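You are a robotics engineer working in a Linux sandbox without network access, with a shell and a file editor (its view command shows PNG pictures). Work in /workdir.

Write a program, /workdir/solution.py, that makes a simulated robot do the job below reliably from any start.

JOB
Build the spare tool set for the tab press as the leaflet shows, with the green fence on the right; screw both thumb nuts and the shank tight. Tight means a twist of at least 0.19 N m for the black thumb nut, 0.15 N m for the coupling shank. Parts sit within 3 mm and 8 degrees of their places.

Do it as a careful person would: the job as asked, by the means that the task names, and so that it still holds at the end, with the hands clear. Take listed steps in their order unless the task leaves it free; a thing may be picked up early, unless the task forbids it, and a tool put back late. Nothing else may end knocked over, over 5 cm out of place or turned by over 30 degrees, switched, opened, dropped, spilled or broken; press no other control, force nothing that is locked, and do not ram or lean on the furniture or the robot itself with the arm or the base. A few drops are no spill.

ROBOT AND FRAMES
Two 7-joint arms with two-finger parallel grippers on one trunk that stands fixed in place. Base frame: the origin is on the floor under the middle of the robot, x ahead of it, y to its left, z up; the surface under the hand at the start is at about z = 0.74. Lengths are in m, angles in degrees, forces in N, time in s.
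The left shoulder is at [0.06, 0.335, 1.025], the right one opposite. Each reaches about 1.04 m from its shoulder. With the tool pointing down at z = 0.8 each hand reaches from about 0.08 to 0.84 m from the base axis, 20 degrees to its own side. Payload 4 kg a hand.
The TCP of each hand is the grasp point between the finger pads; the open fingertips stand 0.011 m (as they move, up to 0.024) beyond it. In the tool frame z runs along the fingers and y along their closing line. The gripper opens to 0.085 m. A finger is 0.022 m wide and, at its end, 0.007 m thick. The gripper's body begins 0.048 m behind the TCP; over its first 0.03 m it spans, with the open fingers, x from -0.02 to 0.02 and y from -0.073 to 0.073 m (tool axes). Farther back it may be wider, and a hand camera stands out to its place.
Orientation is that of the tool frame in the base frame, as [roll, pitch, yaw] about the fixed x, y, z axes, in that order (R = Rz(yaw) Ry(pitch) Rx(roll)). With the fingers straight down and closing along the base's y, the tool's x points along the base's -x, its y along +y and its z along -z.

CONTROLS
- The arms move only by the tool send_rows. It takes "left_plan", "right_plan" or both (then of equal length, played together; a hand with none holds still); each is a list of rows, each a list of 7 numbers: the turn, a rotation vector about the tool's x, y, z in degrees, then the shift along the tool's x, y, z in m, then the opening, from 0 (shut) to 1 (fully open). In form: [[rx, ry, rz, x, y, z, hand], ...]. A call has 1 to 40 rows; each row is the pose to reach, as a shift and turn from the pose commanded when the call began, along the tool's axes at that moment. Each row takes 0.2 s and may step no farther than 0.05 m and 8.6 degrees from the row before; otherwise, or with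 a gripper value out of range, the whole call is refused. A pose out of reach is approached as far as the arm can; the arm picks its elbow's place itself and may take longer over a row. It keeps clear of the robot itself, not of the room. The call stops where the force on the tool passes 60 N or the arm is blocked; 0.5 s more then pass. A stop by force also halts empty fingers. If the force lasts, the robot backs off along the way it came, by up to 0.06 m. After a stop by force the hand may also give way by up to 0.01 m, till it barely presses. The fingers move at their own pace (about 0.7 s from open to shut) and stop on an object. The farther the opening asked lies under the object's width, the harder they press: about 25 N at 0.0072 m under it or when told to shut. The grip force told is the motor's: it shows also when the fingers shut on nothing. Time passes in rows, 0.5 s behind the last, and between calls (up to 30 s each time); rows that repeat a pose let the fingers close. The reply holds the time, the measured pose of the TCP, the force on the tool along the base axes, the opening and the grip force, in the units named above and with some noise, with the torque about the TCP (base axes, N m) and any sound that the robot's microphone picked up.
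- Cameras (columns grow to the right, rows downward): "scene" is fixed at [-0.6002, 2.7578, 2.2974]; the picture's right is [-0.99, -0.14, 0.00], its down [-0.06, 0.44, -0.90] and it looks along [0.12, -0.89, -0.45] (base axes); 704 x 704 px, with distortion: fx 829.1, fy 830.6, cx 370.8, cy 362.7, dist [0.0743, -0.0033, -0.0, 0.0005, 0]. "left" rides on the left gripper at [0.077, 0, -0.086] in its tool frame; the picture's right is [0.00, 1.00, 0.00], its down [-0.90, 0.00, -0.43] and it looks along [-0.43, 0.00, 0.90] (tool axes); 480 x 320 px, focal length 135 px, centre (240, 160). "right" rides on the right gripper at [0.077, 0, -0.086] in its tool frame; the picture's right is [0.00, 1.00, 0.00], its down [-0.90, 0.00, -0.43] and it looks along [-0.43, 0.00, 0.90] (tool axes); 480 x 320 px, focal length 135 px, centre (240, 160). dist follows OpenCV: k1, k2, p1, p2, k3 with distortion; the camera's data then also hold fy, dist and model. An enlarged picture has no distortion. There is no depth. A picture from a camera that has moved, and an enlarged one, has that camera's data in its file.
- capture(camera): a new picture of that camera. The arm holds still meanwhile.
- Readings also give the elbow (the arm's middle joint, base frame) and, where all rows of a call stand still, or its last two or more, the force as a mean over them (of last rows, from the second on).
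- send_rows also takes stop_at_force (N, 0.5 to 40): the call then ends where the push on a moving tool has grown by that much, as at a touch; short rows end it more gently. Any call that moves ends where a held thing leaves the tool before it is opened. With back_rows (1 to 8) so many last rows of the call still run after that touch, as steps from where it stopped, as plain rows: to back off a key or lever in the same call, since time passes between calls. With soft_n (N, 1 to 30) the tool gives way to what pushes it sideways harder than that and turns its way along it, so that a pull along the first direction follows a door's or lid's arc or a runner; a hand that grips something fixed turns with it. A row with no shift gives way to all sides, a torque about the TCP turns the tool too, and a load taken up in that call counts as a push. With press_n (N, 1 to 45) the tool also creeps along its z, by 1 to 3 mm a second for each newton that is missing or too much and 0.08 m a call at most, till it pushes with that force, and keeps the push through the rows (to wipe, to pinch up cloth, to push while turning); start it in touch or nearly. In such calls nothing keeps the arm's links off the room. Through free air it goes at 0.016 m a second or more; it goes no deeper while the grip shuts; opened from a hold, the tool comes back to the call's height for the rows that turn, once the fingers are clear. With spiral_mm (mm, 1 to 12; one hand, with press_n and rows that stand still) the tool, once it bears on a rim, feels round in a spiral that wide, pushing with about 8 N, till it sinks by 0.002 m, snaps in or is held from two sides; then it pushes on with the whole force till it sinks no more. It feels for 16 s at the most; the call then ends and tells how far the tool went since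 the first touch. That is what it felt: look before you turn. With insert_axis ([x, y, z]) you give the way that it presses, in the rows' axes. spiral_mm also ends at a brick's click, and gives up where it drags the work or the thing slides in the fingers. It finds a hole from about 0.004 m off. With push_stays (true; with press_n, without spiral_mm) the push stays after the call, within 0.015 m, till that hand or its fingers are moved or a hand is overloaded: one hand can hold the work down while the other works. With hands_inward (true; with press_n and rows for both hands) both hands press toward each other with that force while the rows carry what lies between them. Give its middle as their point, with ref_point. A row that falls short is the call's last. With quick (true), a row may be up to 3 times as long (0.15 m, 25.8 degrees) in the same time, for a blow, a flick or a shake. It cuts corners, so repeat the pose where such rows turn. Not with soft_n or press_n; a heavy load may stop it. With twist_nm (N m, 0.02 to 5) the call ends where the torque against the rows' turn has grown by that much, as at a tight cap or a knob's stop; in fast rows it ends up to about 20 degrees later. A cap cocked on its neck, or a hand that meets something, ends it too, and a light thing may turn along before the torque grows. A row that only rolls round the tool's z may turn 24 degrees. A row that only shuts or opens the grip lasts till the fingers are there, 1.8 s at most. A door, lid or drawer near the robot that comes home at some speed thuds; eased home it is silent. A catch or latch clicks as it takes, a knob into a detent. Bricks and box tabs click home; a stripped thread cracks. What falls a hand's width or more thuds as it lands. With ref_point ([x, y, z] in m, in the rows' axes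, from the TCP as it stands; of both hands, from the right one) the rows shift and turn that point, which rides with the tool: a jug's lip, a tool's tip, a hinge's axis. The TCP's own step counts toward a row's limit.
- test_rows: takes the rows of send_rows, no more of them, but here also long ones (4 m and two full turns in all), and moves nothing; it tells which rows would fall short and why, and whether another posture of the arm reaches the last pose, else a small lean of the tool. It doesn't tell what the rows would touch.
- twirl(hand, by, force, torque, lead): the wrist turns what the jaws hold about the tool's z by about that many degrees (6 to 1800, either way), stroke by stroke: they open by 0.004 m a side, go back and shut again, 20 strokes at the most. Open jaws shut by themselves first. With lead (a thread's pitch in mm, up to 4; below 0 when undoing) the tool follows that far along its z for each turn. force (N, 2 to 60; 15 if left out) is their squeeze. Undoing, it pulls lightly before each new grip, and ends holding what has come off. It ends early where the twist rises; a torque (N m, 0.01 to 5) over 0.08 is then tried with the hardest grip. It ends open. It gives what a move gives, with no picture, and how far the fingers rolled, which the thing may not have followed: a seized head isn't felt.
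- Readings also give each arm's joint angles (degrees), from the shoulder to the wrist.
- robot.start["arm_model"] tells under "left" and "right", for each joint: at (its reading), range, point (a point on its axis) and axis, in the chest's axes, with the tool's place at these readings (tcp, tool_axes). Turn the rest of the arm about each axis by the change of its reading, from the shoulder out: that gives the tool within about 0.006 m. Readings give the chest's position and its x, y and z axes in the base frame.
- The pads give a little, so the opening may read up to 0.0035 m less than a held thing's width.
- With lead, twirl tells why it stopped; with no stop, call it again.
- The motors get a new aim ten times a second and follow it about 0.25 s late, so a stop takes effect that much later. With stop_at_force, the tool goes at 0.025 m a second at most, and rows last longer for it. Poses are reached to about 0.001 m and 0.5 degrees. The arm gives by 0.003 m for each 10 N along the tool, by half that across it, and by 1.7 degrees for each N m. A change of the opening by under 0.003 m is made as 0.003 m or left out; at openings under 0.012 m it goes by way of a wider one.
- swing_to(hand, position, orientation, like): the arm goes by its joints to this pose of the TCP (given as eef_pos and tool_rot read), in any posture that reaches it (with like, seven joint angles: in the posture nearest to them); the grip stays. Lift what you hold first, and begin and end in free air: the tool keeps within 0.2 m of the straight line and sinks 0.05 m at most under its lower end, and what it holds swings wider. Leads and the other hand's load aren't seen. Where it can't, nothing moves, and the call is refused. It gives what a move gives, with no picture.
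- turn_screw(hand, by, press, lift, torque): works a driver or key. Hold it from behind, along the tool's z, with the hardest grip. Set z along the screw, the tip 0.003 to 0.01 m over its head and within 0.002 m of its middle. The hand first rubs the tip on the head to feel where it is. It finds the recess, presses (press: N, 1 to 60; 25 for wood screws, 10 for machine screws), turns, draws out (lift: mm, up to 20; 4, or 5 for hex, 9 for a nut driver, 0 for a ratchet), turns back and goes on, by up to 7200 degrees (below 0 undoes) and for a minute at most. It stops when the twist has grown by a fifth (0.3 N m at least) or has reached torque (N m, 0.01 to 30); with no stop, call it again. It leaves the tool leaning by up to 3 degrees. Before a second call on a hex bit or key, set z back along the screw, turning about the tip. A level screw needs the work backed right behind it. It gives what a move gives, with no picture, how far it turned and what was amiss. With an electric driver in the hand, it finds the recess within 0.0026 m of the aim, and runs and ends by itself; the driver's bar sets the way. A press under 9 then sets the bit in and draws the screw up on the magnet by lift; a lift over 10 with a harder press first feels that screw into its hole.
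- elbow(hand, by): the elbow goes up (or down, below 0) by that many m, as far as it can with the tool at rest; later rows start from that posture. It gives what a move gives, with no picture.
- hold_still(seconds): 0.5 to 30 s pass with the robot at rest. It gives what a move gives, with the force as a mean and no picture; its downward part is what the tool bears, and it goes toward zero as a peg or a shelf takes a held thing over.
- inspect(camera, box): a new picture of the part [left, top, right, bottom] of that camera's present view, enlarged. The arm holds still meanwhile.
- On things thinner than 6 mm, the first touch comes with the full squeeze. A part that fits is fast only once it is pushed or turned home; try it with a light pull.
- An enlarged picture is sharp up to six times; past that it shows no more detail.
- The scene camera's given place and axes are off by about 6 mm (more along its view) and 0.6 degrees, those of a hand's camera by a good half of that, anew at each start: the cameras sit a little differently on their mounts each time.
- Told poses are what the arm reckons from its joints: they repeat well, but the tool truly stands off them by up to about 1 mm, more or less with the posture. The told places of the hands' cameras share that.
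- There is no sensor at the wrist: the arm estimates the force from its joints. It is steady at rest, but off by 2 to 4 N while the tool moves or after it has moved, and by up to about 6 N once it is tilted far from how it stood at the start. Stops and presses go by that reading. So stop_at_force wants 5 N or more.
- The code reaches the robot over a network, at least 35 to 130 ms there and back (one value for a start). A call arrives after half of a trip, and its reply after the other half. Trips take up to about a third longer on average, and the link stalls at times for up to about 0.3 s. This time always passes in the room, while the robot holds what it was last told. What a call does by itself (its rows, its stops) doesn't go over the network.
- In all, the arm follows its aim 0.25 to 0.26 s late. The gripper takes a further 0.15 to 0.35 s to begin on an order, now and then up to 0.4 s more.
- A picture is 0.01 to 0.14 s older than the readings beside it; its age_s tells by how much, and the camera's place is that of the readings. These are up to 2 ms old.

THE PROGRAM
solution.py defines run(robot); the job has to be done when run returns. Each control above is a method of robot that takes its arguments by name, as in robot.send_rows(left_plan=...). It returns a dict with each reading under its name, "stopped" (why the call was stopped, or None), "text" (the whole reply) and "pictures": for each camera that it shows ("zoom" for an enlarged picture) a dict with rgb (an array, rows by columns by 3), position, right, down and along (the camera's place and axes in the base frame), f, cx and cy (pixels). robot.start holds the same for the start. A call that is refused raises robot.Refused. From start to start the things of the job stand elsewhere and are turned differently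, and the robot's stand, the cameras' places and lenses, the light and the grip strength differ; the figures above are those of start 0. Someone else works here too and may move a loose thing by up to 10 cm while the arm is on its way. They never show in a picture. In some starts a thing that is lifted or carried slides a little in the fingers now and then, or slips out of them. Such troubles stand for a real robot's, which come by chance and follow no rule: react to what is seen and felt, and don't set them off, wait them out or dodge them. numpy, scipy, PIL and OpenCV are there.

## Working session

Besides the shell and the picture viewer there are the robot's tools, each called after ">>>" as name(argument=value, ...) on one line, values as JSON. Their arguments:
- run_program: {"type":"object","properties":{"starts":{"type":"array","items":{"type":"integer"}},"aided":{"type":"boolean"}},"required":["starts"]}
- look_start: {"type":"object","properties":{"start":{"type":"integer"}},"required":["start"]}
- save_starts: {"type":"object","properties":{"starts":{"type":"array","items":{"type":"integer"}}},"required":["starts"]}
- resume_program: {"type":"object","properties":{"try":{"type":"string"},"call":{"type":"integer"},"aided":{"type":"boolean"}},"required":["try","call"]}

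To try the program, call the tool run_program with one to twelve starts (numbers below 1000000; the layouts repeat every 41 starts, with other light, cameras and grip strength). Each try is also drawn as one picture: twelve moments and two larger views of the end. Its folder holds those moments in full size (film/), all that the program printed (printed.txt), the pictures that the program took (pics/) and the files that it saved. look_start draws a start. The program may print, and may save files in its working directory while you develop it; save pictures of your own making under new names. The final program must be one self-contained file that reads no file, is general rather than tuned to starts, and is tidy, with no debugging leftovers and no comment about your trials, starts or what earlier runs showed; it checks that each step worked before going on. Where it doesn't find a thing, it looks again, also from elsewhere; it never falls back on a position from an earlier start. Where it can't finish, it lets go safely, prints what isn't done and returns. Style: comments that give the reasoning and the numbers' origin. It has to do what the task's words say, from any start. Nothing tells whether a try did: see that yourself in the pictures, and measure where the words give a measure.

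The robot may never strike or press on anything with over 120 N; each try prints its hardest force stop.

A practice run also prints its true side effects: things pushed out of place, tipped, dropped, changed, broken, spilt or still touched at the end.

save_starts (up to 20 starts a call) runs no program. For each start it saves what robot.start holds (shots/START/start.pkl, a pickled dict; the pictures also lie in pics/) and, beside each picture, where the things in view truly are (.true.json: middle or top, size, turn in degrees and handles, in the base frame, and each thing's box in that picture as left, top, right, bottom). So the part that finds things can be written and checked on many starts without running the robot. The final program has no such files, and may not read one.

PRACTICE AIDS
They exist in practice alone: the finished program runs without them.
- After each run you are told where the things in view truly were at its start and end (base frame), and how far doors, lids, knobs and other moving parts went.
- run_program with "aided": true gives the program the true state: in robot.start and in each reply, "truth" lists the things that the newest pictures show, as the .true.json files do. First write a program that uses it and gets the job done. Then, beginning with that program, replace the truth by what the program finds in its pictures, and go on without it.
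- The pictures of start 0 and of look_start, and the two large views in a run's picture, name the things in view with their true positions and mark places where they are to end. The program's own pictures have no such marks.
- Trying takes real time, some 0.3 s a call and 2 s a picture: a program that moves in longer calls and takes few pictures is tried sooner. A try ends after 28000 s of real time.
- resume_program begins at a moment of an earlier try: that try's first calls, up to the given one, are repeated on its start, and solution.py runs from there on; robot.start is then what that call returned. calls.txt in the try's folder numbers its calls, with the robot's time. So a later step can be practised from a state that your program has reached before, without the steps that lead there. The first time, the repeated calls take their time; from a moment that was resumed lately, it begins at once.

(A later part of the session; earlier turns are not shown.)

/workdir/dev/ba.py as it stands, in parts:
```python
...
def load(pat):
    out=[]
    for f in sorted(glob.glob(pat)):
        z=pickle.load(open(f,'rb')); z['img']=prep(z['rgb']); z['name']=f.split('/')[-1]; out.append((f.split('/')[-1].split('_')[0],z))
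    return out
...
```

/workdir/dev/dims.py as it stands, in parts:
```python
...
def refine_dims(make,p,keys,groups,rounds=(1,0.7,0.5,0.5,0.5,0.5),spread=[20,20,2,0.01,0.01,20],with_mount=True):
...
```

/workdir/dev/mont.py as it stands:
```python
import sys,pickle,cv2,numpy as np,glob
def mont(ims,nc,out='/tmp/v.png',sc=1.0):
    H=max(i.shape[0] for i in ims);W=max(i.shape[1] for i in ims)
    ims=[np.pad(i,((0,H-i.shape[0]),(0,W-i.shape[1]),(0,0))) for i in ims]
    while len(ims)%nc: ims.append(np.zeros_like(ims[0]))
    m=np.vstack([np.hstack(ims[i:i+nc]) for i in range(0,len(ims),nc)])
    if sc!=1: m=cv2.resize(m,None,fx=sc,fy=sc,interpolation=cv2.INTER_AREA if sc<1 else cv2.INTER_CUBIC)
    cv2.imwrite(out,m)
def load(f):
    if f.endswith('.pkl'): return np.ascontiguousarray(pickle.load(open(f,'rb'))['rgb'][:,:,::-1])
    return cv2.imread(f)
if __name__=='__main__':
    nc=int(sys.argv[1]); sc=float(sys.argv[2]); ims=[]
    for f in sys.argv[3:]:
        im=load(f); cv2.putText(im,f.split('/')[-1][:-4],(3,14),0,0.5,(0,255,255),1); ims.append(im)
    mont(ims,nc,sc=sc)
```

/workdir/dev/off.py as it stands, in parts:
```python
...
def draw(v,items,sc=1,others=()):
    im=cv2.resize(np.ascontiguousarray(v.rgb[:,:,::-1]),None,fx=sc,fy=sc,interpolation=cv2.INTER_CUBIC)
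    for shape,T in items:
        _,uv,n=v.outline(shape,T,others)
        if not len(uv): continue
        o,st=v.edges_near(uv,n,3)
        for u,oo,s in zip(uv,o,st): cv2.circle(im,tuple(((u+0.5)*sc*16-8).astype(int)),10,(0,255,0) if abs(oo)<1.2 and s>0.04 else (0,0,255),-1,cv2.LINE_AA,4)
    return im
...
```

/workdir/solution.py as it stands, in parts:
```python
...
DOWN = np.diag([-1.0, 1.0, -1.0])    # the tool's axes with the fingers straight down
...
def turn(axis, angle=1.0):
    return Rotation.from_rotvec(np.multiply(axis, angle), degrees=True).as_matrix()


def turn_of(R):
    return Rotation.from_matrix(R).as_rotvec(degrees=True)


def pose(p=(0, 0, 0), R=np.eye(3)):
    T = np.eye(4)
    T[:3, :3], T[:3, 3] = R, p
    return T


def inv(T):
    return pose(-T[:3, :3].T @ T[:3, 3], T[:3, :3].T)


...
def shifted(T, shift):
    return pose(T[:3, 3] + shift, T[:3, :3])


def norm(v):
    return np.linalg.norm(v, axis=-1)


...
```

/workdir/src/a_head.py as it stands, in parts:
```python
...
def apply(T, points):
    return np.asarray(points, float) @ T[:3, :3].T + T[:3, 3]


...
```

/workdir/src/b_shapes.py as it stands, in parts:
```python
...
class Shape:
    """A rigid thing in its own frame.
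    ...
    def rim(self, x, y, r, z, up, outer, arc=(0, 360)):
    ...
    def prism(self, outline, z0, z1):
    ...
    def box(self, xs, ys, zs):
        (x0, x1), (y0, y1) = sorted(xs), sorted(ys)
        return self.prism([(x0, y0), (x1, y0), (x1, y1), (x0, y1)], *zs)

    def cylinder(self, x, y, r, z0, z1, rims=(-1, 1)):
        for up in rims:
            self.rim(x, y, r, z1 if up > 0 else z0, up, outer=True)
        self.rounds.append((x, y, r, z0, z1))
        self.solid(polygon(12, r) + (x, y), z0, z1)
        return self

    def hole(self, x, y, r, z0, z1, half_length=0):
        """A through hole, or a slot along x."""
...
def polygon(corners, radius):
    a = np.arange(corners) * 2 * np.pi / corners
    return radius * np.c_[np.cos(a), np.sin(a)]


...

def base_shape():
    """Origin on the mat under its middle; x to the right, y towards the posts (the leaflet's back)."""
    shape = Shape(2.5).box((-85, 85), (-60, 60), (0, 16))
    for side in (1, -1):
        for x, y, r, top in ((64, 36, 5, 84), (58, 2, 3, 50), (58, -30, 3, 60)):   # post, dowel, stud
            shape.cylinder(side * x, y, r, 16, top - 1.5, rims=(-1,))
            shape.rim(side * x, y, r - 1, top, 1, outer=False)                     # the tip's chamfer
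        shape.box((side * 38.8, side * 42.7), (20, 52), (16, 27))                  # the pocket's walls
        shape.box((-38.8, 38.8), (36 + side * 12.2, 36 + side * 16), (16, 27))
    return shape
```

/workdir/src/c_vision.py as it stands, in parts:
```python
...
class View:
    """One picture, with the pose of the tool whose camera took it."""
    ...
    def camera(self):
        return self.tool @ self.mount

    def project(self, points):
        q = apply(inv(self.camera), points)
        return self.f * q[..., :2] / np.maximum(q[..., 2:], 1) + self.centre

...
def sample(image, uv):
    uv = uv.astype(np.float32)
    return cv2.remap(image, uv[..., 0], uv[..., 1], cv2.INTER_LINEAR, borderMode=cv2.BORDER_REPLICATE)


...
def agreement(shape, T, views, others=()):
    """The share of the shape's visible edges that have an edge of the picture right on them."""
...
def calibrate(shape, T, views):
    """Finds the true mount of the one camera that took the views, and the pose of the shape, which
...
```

View /tmp/v.png

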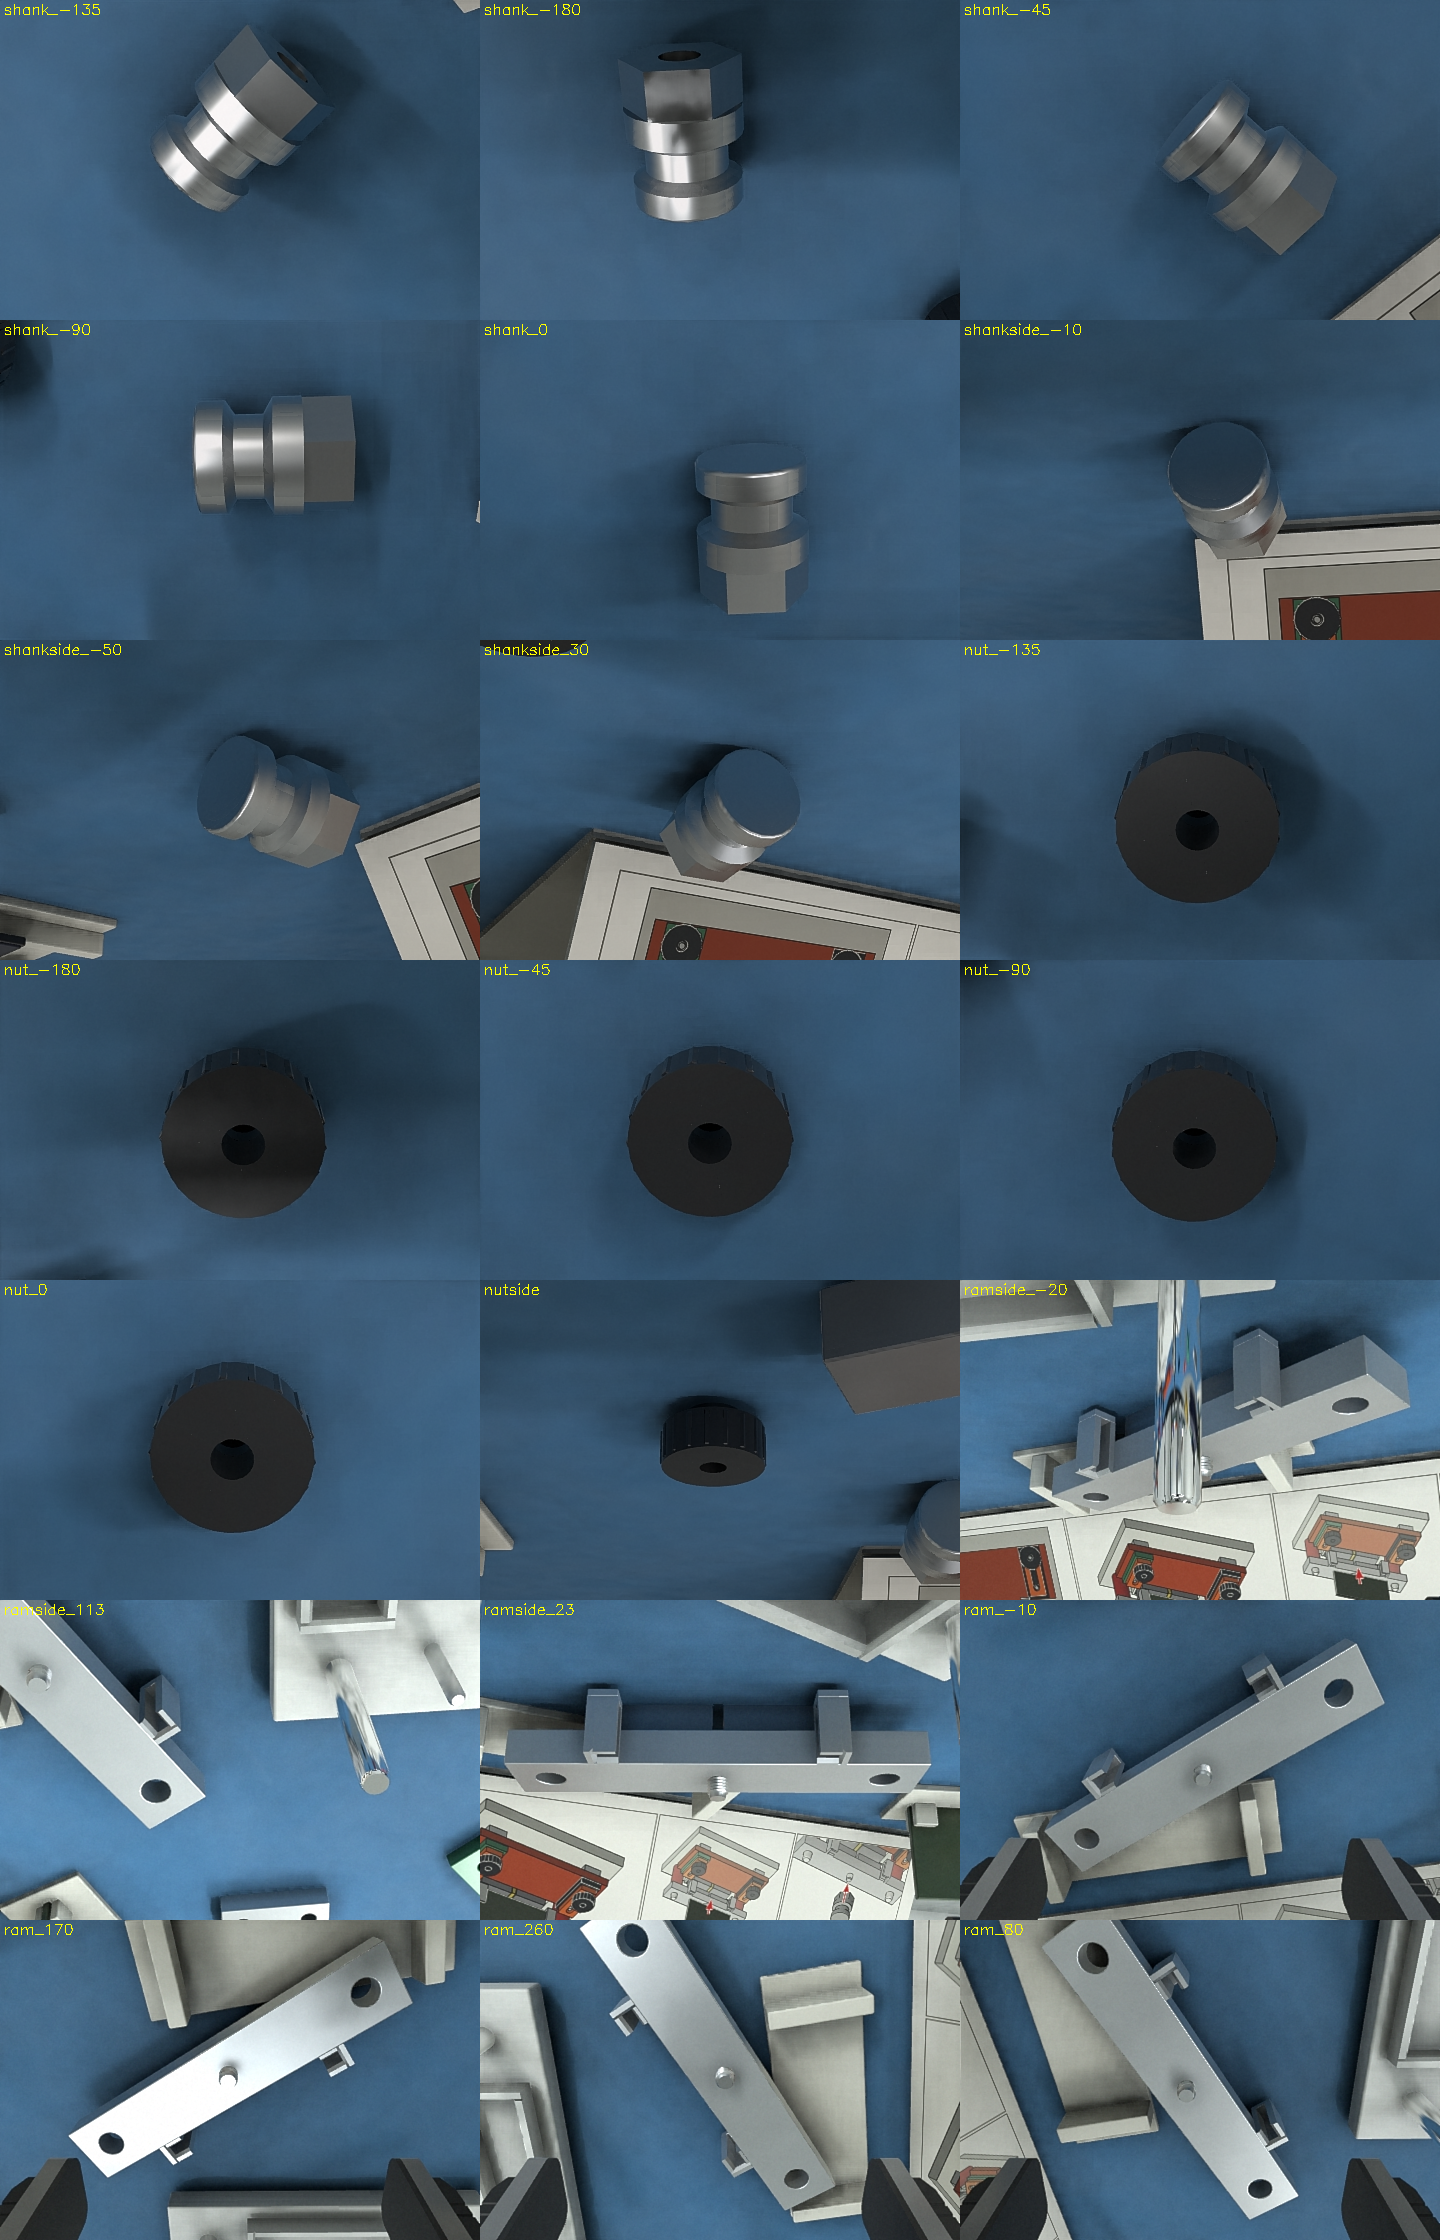

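```bash
cd /workdir; cat > dev/collect2.py <<'E'
import pickle
def run(robot):
    L=open('log.txt','w'); P=lambda *a: print(*a,file=L,flush=True)
    aim={}; last={}; views=[]
    def tool(p,psi,lean=(0,0,0)): return pose(p,turn(np.array(lean,float))@turn(Z,psi)@DOWN)
    def meas(r,h): return pose(np.array(r[h+'_eef_pos'])*1000,Rotation.from_euler('xyz',r[h+'_tool_rot'],degrees=True).as_matrix())
    def move(h,T,g=1,hold=1,step=40,**kw):
        D=inv(aim[h])@T; rv=turn_of(D[:3,:3]); n=int(max(norm(D[:3,3])/step,norm(rv)/8))+1
        rows=[[*map(float,rv*k/n),*map(float,D[:3,3]*k/n/1000),g] for k in range(1,n+1)]
        r=robot.send_rows(**{h+'_plan':rows+rows[-1:]*hold},**kw); aim[h]=T; last[h]=r
        P(h,r['time_s'],np.round(np.array(r[h+'_eef_pos'])*1000,2),np.round(np.array(r[h+'_eef_pos'])*1000-T[:3,3],2),r[h+'_gripper_width'],r[h+'_wrist_force'],r[h+'_moment'],r['stopped'])
        if kw: P(r['text'])
        if r['stopped']: aim[h]=meas(r,h)
        return r
    def snap(h,box,tag):
        o='left' if h=='right' else 'right'
        r=robot.inspect(camera=h,box=box); z=r['pictures']['zoom']; z.update(hand=h,tag=tag,tcp=last[h][h+'_eef_pos'],rot=last[h][h+'_tool_rot'],w=last[h][h+'_gripper_width'],other=aim[o],ow=last[o][o+'_gripper_width']); views.append(z)
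    for h,sg in(('left',1),('right',-1)):
        r=robot.swing_to(hand=h,position=[0.38,0.45*sg,1.0],orientation=[180,0,0],like=[0,20,0,90,0,70,0]); aim[h]=tool([380,450*sg,1000],180); last[h]=r
    # the left camera looks level along -y at the right hand
    Lp=tool([450,170,930],90+180-180,(0,0,0))
    R=turn(X,-64.5)@turn(Z,270)@DOWN
    move('left',tool([450,200,960],270)); move('left',pose([450,90,900],R))
    P((pose([450,90,900],R)@MOUNT).round(2))
    for psi,gs in((180,(1,0.65,0.3,0.05)),(90,(0.3,))):
        for g in gs:
            move('right',tool([450,-130,860],psi),g,hold=5); snap('left',[120,80,360,240],f'grip{psi}_{g}')
    snap('left',[0,0,480,320],'all')
    move('left',tool([450,300,1000],270))
    # touch the table
    for g in (1,0.65,0.3,0.05):
        move('right',tool([350,-250,772],180),g,hold=5)
        r=move('right',tool([350,-250,745],180),g,hold=0,step=1,stop_at_force=8)
        for k in range(3):
            r=move('right',shifted(aim['right'],[0,0,0.7]),g,hold=3)
    pickle.dump(views,open('data.pkl','wb'))
E
cat src/*.py dev/collect2.py > solution.py
```

```text
(no output)
```

>>> run_program(starts=[0])

```text
start 0: the program ran to its end; ended at 79 s after 36 calls; force stops 0; side effects: none; picture: runs/011_start0/film.png
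truly, at the start (base frame, m): tool base middle [0.566, 0.064, 0.782], turned -100.0 degrees; anvil insulator middle [0.528, -0.203, 0.75], turned -164.0 degrees; bakelite bed middle [0.398, -0.024, 0.745], turned -81.0 degrees; steel anvil middle [0.646, -0.169, 0.748], turned 113.0 degrees; riser bar middle [0.43, 0.116, 0.745], turned 31.0 degrees; end stop middle [0.4, 0.207, 0.744], turned -99.0 degrees; slotted clamp middle [0.382, 0.113, 0.743], turned 0.0 degrees; setting sleeve middle [0.559, -0.09, 0.762], turned -134.0 degrees; steel anvil middle [0.481, -0.116, 0.748], turned -92.0 degrees; riser bar middle [0.657, 0.255, 0.745], turned 81.0 degrees; side fence middle [0.546, 0.261, 0.744], turned -150.0 degrees; slotted clamp middle [0.457, 0.297, 0.743], turned -109.0 degrees; setting sleeve middle [0.424, -0.148, 0.762], turned -57.0 degrees; ram plate middle [0.709, 0.088, 0.758], turned -67.0 degrees; smoked guard middle [0.749, 0.26, 0.769], turned -75.0 degrees; black thumb nut middle [0.696, -0.209, 0.747], turned 86.0 degrees
truly, at the end (base frame, m): tool base middle [0.566, 0.064, 0.782], turned -100.0 degrees; anvil insulator middle [0.528, -0.203, 0.75], turned -164.0 degrees; bakelite bed middle [0.398, -0.024, 0.745], turned -81.0 degrees; steel anvil middle [0.646, -0.169, 0.748], turned 113.0 degrees; riser bar middle [0.43, 0.116, 0.745], turned 31.0 degrees; end stop middle [0.4, 0.207, 0.744], turned -99.0 degrees; slotted clamp middle [0.382, 0.113, 0.743], turned 0.0 degrees; setting sleeve middle [0.559, -0.09, 0.762], turned -134.0 degrees; steel anvil middle [0.481, -0.116, 0.748], turned -92.0 degrees; riser bar middle [0.657, 0.255, 0.745], turned 81.0 degrees; side fence middle [0.546, 0.261, 0.744], turned -150.0 degrees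; slotted clamp middle [0.457, 0.297, 0.743], turned -109.0 degrees; setting sleeve middle [0.424, -0.148, 0.762], turned -57.0 degrees; ram plate middle [0.709, 0.088, 0.758], turned -67.0 degrees; smoked guard middle [0.749, 0.26, 0.769], turned -75.0 degrees; black thumb nut middle [0.696, -0.209, 0.747], turned 86.0 degrees
```

```bash
cd /workdir; cat runs/011_start0/log.txt | cut -c1-420; cd dev; cat > t3.py <<'E'
from off import *
d=pickle.load(open('../runs/011_start0/data.pkl','rb'))
ims=[]
for z in d[:5]:
    v=View(z,np.array(z['tcp'])*1000,z['w']*1000,MOUNT); v.image=z['rgb'].astype(np.float32)
    T=z['other']; side='90' in z['tag']
    a,zz=np.meshgrid(np.arange(-110,110,0.5),np.arange(-210,40,0.5))
    P=np.stack([a,0*a,zz],-1) if side else np.stack([0*a,a,zz],-1)
    im=(sample(v.image,v.project(apply(T,P)))[:,:,::-1]*1.3).clip(0,255).astype(np.uint8).copy()
    for k in range(-100,101,20): im[::4,int((k+110)*2)]=(0,255,255) if k else (0,0,255)
    for k in range(-200,41,20):
        if k<40: im[int((k+210)*2),::4]=(0,255,255) if k else (0,0,255)
    print(z['tag'],z['ow'],apply(inv(T),v.camera[:3,3]))
    ims.append(im)
ims.append(np.ascontiguousarray(d[5]['rgb'][:,:,::-1]))
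mont(ims,3)
E
python3 t3.py
```

```text
left 16.8 [450.  199.9 959.7] [ 0.  -0.1 -0.3] 0.0851 [-1.7, -0.2, -1.2] [0.01, -0.04, 0.06] None
left 19.4 [449.8  89.7 900.1] [-0.2 -0.3  0.1] 0.0851 [1.4, 0.0, -2.4] [-0.23, 0.18, -0.22] None
[[  1.     0.    -0.   450.  ]
 [ -0.    -0.    -1.   201.32]
 [ -0.     1.    -0.   868.01]
 [  0.     0.     0.     1.  ]]
right 22.8 [ 449.6 -130.   859.8] [-0.4  0.  -0.2] 0.0851 [1.0, 0.0, 0.9] [0.02, 0.09, 0.0] None
right 25.1 [ 449.7 -130.   859.9] [-0.3  0.  -0.1] 0.0552 [1.2, 0.1, 0.9] [0.01, 0.12, 0.0] None
right 27.6 [ 449.7 -130.   859.9] [-0.3  0.  -0.1] 0.0252 [1.1, 0.0, 0.9] [0.02, 0.12, 0.0] None
right 29.9 [ 449.7 -130.   859.9] [-0.3  0.  -0.1] 0.0045 [1.1, -0.1, 0.9] [0.04, 0.11, 0.0] None
right 34.0 [ 450.4 -130.2  860.2] [ 0.4 -0.2  0.2] 0.0255 [-1.4, 1.7, 0.6] [-0.2, -0.27, -0.04] None
left 36.8 [ 450.5  300.2 1001. ] [0.5 0.2 1. ] 0.0851 [0.5, 0.1, -0.8] [0.14, 0.06, -0.12] None
right 40.8 [ 350.  -249.8  772.2] [0.  0.2 0.2] 0.0851 [0.1, -0.3, -0.4] [-0.03, -0.02, -0.05] None
right 46.6 [ 350.2 -250.3  750.7] [ 0.2 -0.3  5.7] 0.0851 [1.1, 1.1, 3.6] [-0.29, 0.07, 0.02] stopped in row 26 (right hand): the force on the tool changed by as much as was asked; the commanded pose now lies on the row's line, as far along as the tool got
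time_s: 46.6
left_eef_pos: [0.4504, 0.3001, 1.0007]
left_tool_rot: [179.8, 0.1, 90.0]
left_wrist_force: [0.7, 0.4, 0.2]
left_moment: [0.05, 0.1, -0.14]
left_gripper_width: 0.0851
left_grip_force: 0.0
left_joint angles: [1.8, 14.0, -2.9, 99.1, 0.7, 66.7, -94.9]
left_elbow: [0.1622, 0.3322, 1.433]
right_eef_pos: [0.3502, -0.2503, 0.7507]
right_tool_rot: [-180.0, -0.1, 0.0]
right_wrist_force: [1.1, 1.1, 3.6]
right_moment: [-0.29, 0.07, 0.02]
right_gripper_width: 0.0851
right_grip_force: 0.0
right_joint angles: [12.5, 35.3, -3.6, 134.1, 11.2, 10.8, -26.4]
right_elbow: [0.2978, -0.283, 1.3689]
right joints allow a turn about the tool's z of: [230.0, -270.0]
chest position: [0.0001, 0.0, 1.0248]
chest axes: [[1.0, 0.0, 0.0], [0.0, 1.0, 0.0], [0.0, 0.0, 1.0]]
stopped in row 26 (right hand): the force on the tool changed by as much as was asked; the commanded pose now lies on the row's line, as far along as the tool got
right 48.0 [ 350.1 -250.4  750.7] [-0.1 -0.1 -0.7] 0.0851 [1.0, 1.0, 3.2] [-0.28, 0.06, 0.03] None
right 49.4 [ 350.2 -250.2  751.5] [ 0.   0.1 -0.6] 0.0851 [1.0, -0.3, 0.6] [-0.11, 0.07, -0.02] None
right 50.8 [ 350.1 -250.2  752.6] [-0.1  0.1 -0.2] 0.0851 [1.0, -0.5, 0.8] [0.02, 0.1, -0.02] None
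right 52.6 [ 350.1 -250.4  771.7] [ 0.1 -0.4 -0.3] 0.0552 [-0.6, -0.1, -0.1] [0.1, -0.03, -0.21] None
right 56.7 [ 349.8 -249.5  759.9] [-0.2  0.5 14.9] 0.0552 [0.3, -1.2, 2.5] [0.34, -0.03, 0.02] stopped in row 17 (right hand): the force on the tool changed by as much as was asked; the commanded pose now lies on the row's line, as far along as the tool got
time_s: 56.7
left_eef_pos: [0.4504, 0.3001, 1.0007]
left_tool_rot: [179.8, 0.1, 90.0]
left_wrist_force: [1.3, 0.0, -0.6]
left_moment: [0.1, 0.21, -0.12]
left_gripper_width: 0.0851
left_grip_force: 0.1
left_joint angles: [1.8, 14.0, -2.9, 99.1, 0.7, 66.7, -94.9]
left_elbow: [0.1622, 0.3322, 1.433]
right_eef_pos: [0.3498, -0.2495, 0.7599]
right_tool_rot: [180.0, 0.1, 0.0]
right_wrist_force: [0.3, -1.2, 2.5]
right_moment: [0.34, -0.03, 0.02]
right_gripper_width: 0.0552
right_grip_force: 0.6
right_joint angles: [11.8, 33.7, -4.5, 133.6, 10.7, 13.1, -26.0]
right_elbow: [0.289, -0.2871, 1.375]
right joints allow a turn about the tool's z of: [230.0, -270.0]
chest position: [0.0001, 0.0, 1.0248]
chest axes: [[1.0, 0.0, 0.0], [0.0, 1.0, 0.0], [0.0, 0.0, 1.0]]
stopped in row 17 (right hand): the force on the tool changed by as much as was asked; the commanded pose now lies on the row's line, as far along as the tool got
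right 58.1 [ 349.7 -249.6  759.9] [-0.1 -0.1 -0.7] 0.0552 [0.5, -1.2, 2.2] [0.35, -0.01, 0.02] None
right 59.5 [ 349.7 -249.5  760.9] [-0.1  0.  -0.4] 0.0552 [-0.2, 0.0, 0.8] [0.1, -0.11, -0.05] None
right 61.0 [ 349.8 -249.5  761.8] [ 0.   0.  -0.2] 0.0552 [-0.7, 2.5, 0.2] [-0.34, -0.19, -0.1] None
right 62.8 [ 349.7 -250.1  771.6] [-0.3 -0.1 -0.4] 0.0252 [1.7, -0.7, -0.3] [0.12, 0.15, -0.07] None
right 66.0 [ 350.  -249.7  763.8] [ 0.   0.3 18.8] 0.0252 [0.4, -1.5, -0.1] [0.25, -0.08, -0.06] stopped in row 13 (right hand): the force on the tool changed by as much as was asked; the commanded pose now lies on the row's line, as far along as the tool got
time_s: 66.0
left_eef_pos: [0.4504, 0.3001, 1.0007]
left_tool_rot: [179.8, 0.1, 90.0]
left_wrist_force: [1.4, 0.0, -0.7]
left_moment: [0.08, 0.22, -0.11]
left_gripper_width: 0.0851
left_grip_force: 0.1
left_joint angles: [1.8, 14.0, -2.9, 99.1, 0.7, 66.7, -94.9]
left_elbow: [0.1622, 0.3322, 1.433]
right_eef_pos: [0.35, -0.2497, 0.7638]
right_tool_rot: [180.0, 0.1, 0.0]
right_wrist_force: [0.4, -1.5, -0.1]
right_moment: [0.25, -0.08, -0.06]
right_gripper_width: 0.0252
right_grip_force: 0.0
right_joint angles: [11.5, 33.0, -4.8, 133.5, 10.5, 14.0, -25.8]
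right_elbow: [0.285, -0.29, 1.378]
right joints allow a turn about the tool's z of: [230.0, -270.0]
chest position: [0.0001, 0.0, 1.0248]
chest axes: [[1.0, 0.0, 0.0], [0.0, 1.0, 0.0], [0.0, 0.0, 1.0]]
stopped in row 13 (right hand): the force on the tool changed by as much as was asked; the commanded pose now lies on the row's line, as far along as the tool got
right 67.4 [ 350.  -249.7  763.8] [ 0.   0.  -0.7] 0.0252 [0.4, -1.5, -0.3] [0.25, -0.06, -0.06] None
right 68.8 [ 350.1 -249.8  764.7] [ 0.1 -0.1 -0.5] 0.0252 [0.2, 0.5, -0.5] [-0.09, -0.08, -0.08] None
right 70.2 [ 350.2 -249.6  765.7] [ 0.2  0.1 -0.2] 0.0252 [-0.9, 0.7, 1.0] [-0.05, -0.22, -0.12] None
right 72.0 [ 349.9 -250.7  771.6] [-0.1 -0.7 -0.4] 0.0048 [-1.0, 0.7, 0.1] [-0.17, -0.23, -0.15] None
right 75.2 [ 350.2 -249.9  764.1] [ 0.2  0.1 19.1] 0.0048 [-3.1, 0.6, 0.0] [-0.04, -0.45, 0.02] stopped in row 13 (right hand): the force on the tool changed by as much as was asked; the commanded pose now lies on the row's line, as far along as the tool got
time_s: 75.2
left_eef_pos: [0.4504, 0.3001, 1.0007]
left_tool_rot: [179.8, 0.1, 90.0]
left_wrist_force: [1.2, -0.4, -0.3]
left_moment: [0.08, 0.13, -0.1]
left_gripper_width: 0.0851
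left_grip_force: 0.1
left_joint angles: [1.8, 14.0, -2.9, 99.1, 0.7, 66.7, -94.9]
left_elbow: [0.1622, 0.3322, 1.433]
right_eef_pos: [0.3502, -0.2499, 0.7641]
right_tool_rot: [-179.9, 0.1, 0.0]
right_wrist_force: [-3.1, 0.6, 0.0]
right_moment: [-0.04, -0.45, 0.02]
right_gripper_width: 0.0048
right_grip_force: 0.0
right_joint angles: [11.5, 32.9, -4.8, 133.4, 10.4, 14.1, -25.6]
right_elbow: [0.2848, -0.29, 1.3782]
right joints allow a turn about the tool's z of: [230.0, -270.0]
chest position: [0.0001, 0.0, 1.0248]
chest axes: [[1.0, 0.0, 0.0], [0.0, 1.0, 0.0], [0.0, 0.0, 1.0]]
stopped in row 13 (right hand): the force on the tool changed by as much as was asked; the commanded pose now lies on the row's line, as far along as the tool got
right 76.6 [ 350.2 -249.9  764.1] [ 0.   0.  -0.7] 0.0048 [-2.9, 0.6, -0.4] [-0.04, -0.48, 0.02] None
right 78.0 [ 350.1 -250.5  765.5] [-0.1 -0.6 -0. ] 0.0048 [-2.2, 1.1, -0.7] [-0.3, -0.26, 0.01] None
right 79.4 [ 350.1 -250.5  765.5] [-0.1 -0.6 -0.7] 0.0048 [-2.1, 1.2, -0.8] [-0.31, -0.24, 0.02] None
grip180_1 0.0851 [   0.04 -331.16   -8.62]
grip180_0.65 0.0552 [   0.06 -331.16   -8.62]
grip180_0.3 0.0252 [   0.06 -331.16   -8.62]
grip180_0.05 0.0045 [   0.06 -331.16   -8.62]
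grip90_0.3 0.0255 [-331.16   -0.06   -8.62]
```

View /tmp/v.png

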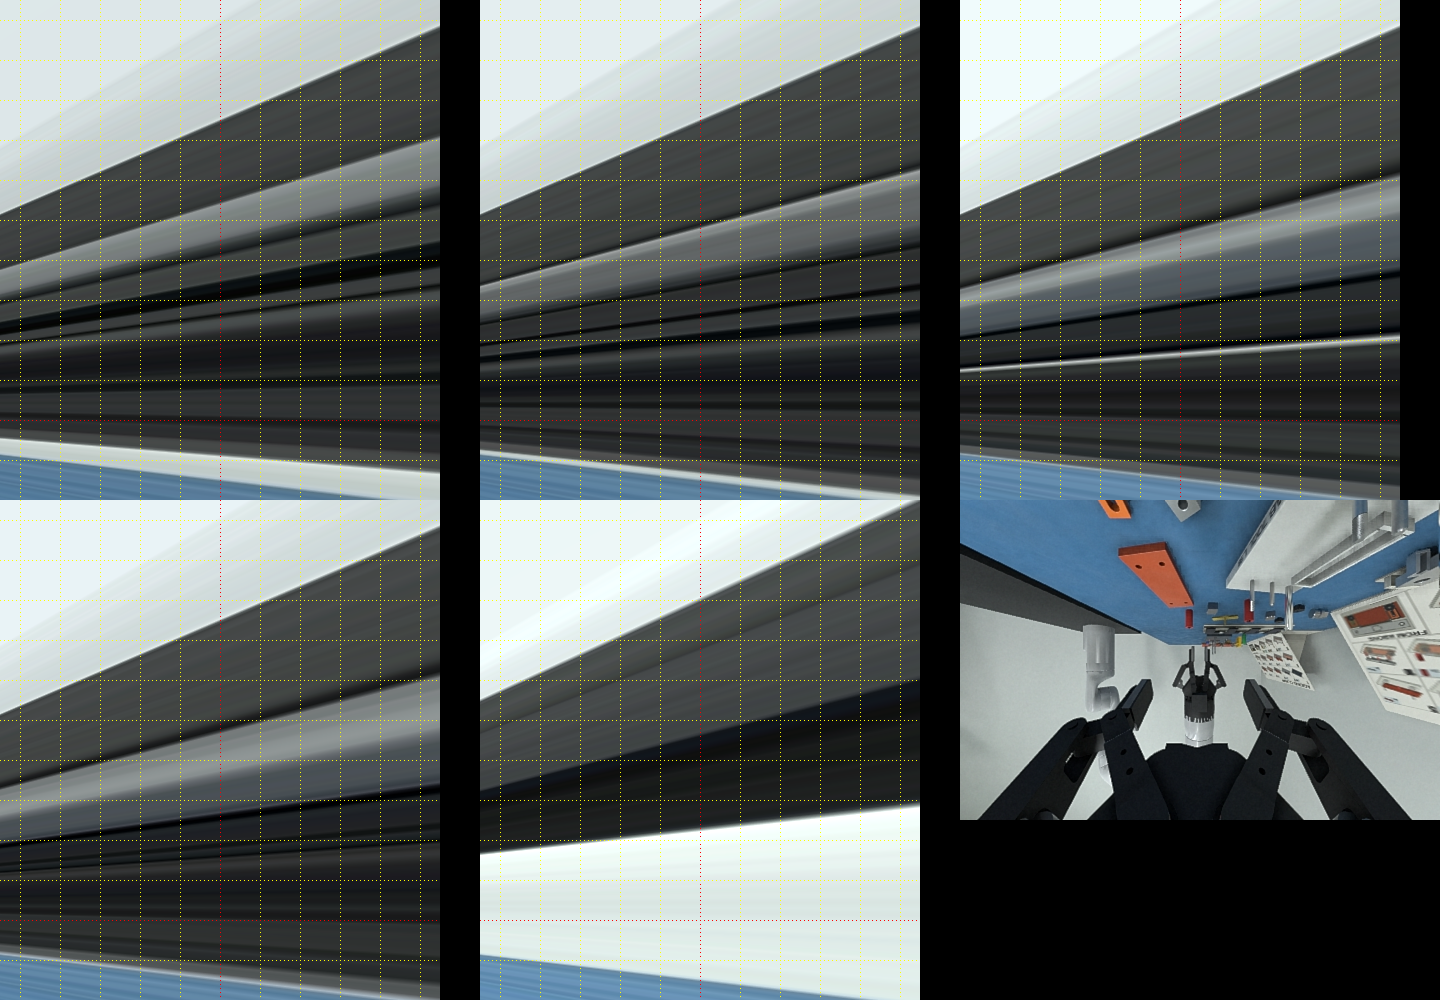

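```bash
cd /workdir/dev; sed -i "s/side='90' in z/side='90' not in z/" t3.py; python3 t3.py; python3 -c "
import pickle
s=pickle.load(open('/workdir/shots/0/start.pkl','rb'))
for h in('left','right'):
  m=s['arm_model'][h]
  print(m if not isinstance(m,dict) else {k:v for k,v in m.items()})
"
```

```text
grip180_1 0.0851 [   0.04 -331.16   -8.62]
grip180_0.65 0.0552 [   0.06 -331.16   -8.62]
grip180_0.3 0.0252 [   0.06 -331.16   -8.62]
grip180_0.05 0.0045 [   0.06 -331.16   -8.62]
grip90_0.3 0.0255 [-331.16   -0.06   -8.62]
{'at': [5.04, 21.01, -33.06, 85.13, 11.55, 77.3, 141.11], 'range': [[-175.0, 175.0], [-126.0, 126.0], [-175.0, 175.0], [2.0, 145.0], [-175.0, 175.0], [-117.0, 117.0], [-175.0, 175.0]], 'point': [[0.06, 0.33, -0.1284], [0.0605, 0.3354, 0.0], [0.1362, 0.3351, 0.1964], [0.2076, 0.3234, 0.394], [0.3621, 0.1907, 0.3494], [0.4424, 0.1257, 0.3261], [0.4422, 0.1255, 0.1586]], 'axis': [[0.0, 0.0, -1.0], [0.0878, 0.9961, 0.0], [0.3571, -0.0315, 0.9335], [0.5809, 0.7901, -0.1956], [0.7591, -0.6126, -0.2201], [0.628, 0.7782, -0.0003], [-0.0005, -0.0001, -1.0]], 'slides': [False, False, False, False, False, False, False], 'tcp': [0.4421, 0.1255, 0.0166], 'tool_axes': [[-1.0, 0.0002, 0.0005], [0.0002, 1.0, -0.0001], [-0.0005, -0.0001, -1.0]]}
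{'at': [-17.88, 19.47, -56.88, 85.27, 16.31, 83.99, 140.85], 'range': [[-175.0, 175.0], [-126.0, 126.0], [-175.0, 175.0], [2.0, 145.0], [-175.0, 175.0], [-117.0, 117.0], [-175.0, 175.0]], 'point': [[0.06, -0.33, -0.1284], [0.0584, -0.3351, 0.0], [0.1231, -0.3627, 0.1984], [0.1861, -0.3794, 0.3985], [0.3431, -0.2435, 0.3786], [0.4247, -0.1768, 0.3676], [0.4247, -0.1766, 0.2002]], 'axis': [[0.0, 0.0, 1.0], [0.307, 0.9517, 0.0], [-0.3172, 0.1023, -0.9428], [-0.5838, 0.7624, 0.2791], [-0.7709, -0.6284, 0.1038], [-0.6318, 0.7751, -0.0001], [-0.0008, -0.0005, 1.0]], 'slides': [False, False, False, False, False, False, False], 'tcp': [0.4248, -0.1766, 0.0581], 'tool_axes': [[-1.0, -0.0006, -0.0008], [-0.0006, 1.0, 0.0005], [0.0008, 0.0005, -1.0]]}
```

View /tmp/v.png

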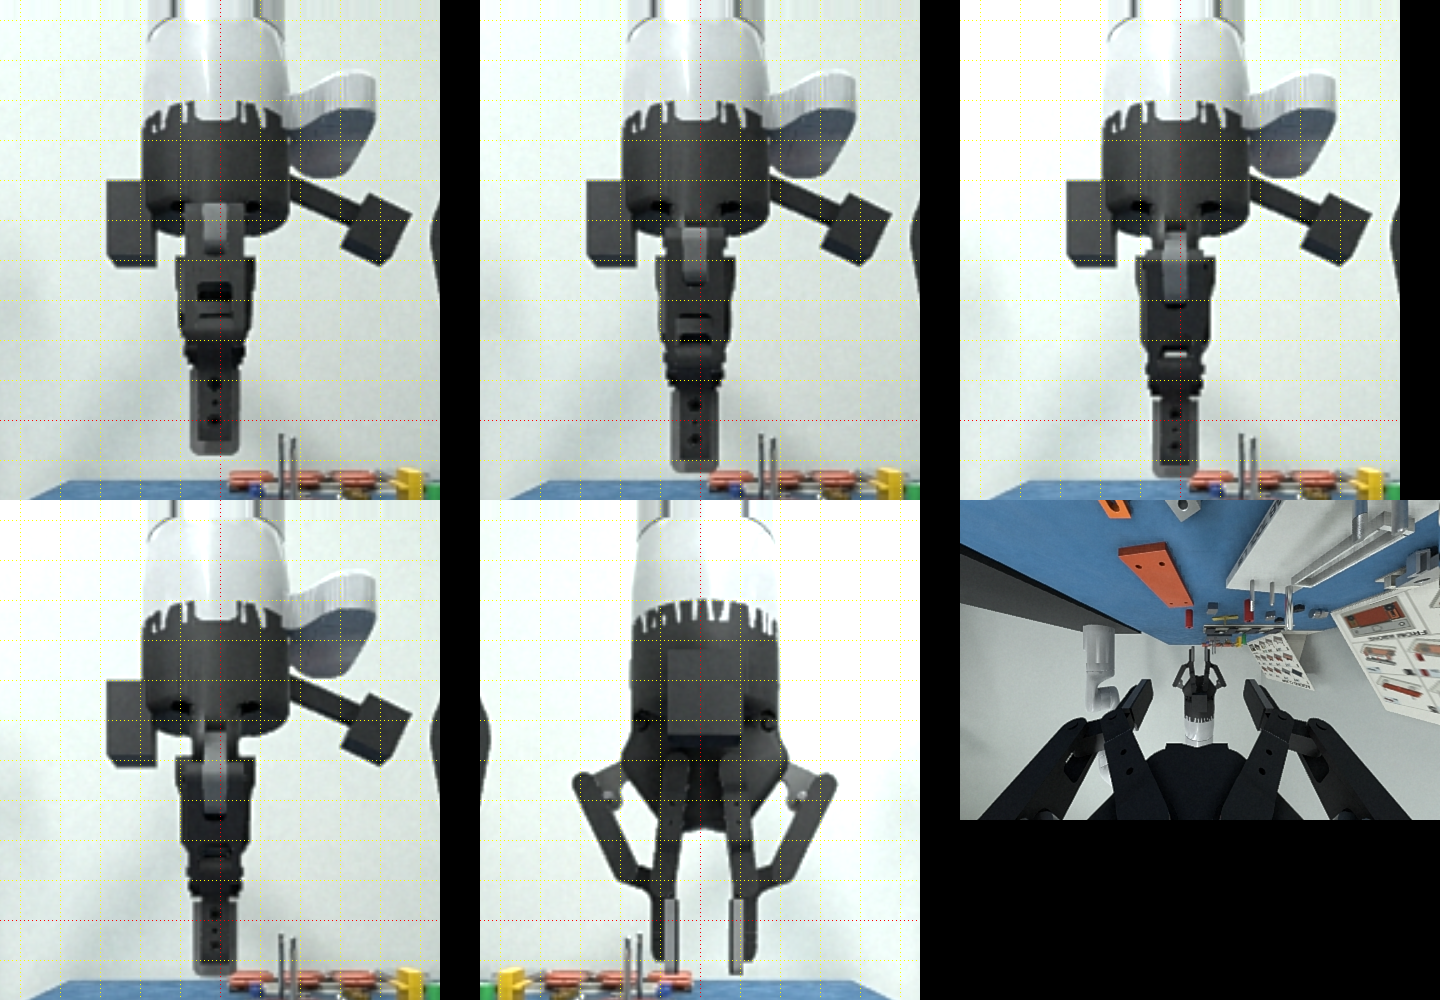

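```bash
cd /workdir
python3 - <<'E'
import re
s=open('/workdir/src/b_shapes.py').read()
i=s.index('def base_shape'); 
s=s[:i]+'''def base_shape():
    """Origin on the mat under its middle; x to the right, y towards the posts (the leaflet's back)."""
    shape = Shape(2.5).box((-85, 85), (-60, 60), (2, 15))
    for side in (1, -1):
        for x, y, r, top in ((64, 36, 4.95, 84), (58, 2, 2.95, 50), (58, -30, 2.95, 59.6)):   # post, dowel, stud
            shape.cylinder(side * x, y, r, 15, top - 1.5, rims=(-1,))
            shape.rim(side * x, y, r - 1, top, 1, outer=False)                     # the tip's chamfer
        shape.box((side * 38.5, side * 42.7), (19.8, 52.2), (15, 26.4))            # the pocket's walls
        shape.box((-38.5, 38.5), (36 + side * 12.2, 36 + side * 16.2), (15, 26.4))
    return shape


'''
open('/workdir/src/b_shapes.py','w').write(s)
E
cd dev; cat > t4.py <<'E'
from dims import *
def old(files):
    M=MOUNT.copy(); V=[]
    for f in files:
        z=pickle.load(open(f,'rb')); v=View(z,np.array(z['tcp'])*1000,85,M); v.rgb=z['rgb']; V.append(v)
    return V
def shank(p):
    s=Shape(1.0).prism(polygon(6,p['af']/np.sqrt(3)),0,p['a']).cylinder(0,0,p['r'],p['a'],p['b']).cylinder(0,0,p['g'],p['c'],p['d']).cylinder(0,0,p['r'],p['e'],p['f'])
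    s.rim(0,0,p['h'],0,-1,False); return s
p=dict(af=22,a=11,r=12.5,b=18,g=9.3,c=20.5,d=26.5,e=28.5,f=34,h=4)
V=old(sorted(glob.glob('../runs/007_start0/shank*.pkl'))); N=old(sorted(glob.glob('../runs/007_start0/nut*.pkl')))
for v in N: v.mount=V[0].mount
nut=Shape(1.0).cylinder(0,0,12.4,3,14).hole(0,0,3.3,0,14).cylinder(0,0,8,0,3)
Tn,a=calibrate(nut,pose([696,-209,740]),N); print(Tn[:3,3],a,(inv(MOUNT)@V[0].mount)[:3,3])
best=[]
for yaw in range(0,360,15):
    for dx in(-5,0,5):
      R=turn(Z,yaw)@turn(Y,90)@turn(Z,30); T=pose(np.array([745+dx,-145,752.5])-R[:,2]*17,R)
      T,a=fit(shank(p),T,V,FREE); best.append((a,yaw,T))
best.sort(key=lambda b:-b[0]); print([(round(b[0],2),b[1]) for b in best[:6]]); T=best[0][2]; print(T)
G=[[T,V]]; refine_dims(shank,p,list(p),G,spread=[20,20,2,5,5,5],with_mount=False); T=G[0][0]; print(T,agreement(shank(p),T,V))
mont([draw(v,[(shank(p),T)]) for v in V]+[draw(v,[(nut,Tn)]) for v in N[2:]],4)
E
python3 t4.py
```

```text
[ 695.3  -209.4   735.45] 0.8434672940308173 [ 1.64 -1.17  5.8 ]
[(0.26, 105), (0.26, 165), (0.26, 90), (0.25, 285), (0.25, 210), (0.25, 30)]
[[  -0.47   -0.84   -0.26  754.93]
 [  -0.18   -0.2     0.96 -161.82]
 [  -0.86    0.5    -0.06  752.92]
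 [   0.      0.      0.      1.  ]]
af=22.24 a=11.03 r=12.50 b=17.91 g=9.16 c=20.25 d=26.56 e=28.59 f=33.79 h=3.79
[[  -0.45   -0.85   -0.28  755.23]
 [  -0.18   -0.21    0.96 -161.61]
 [  -0.87    0.49   -0.06  752.77]
 [   0.      0.      0.      1.  ]] 0.26475417969666526
```

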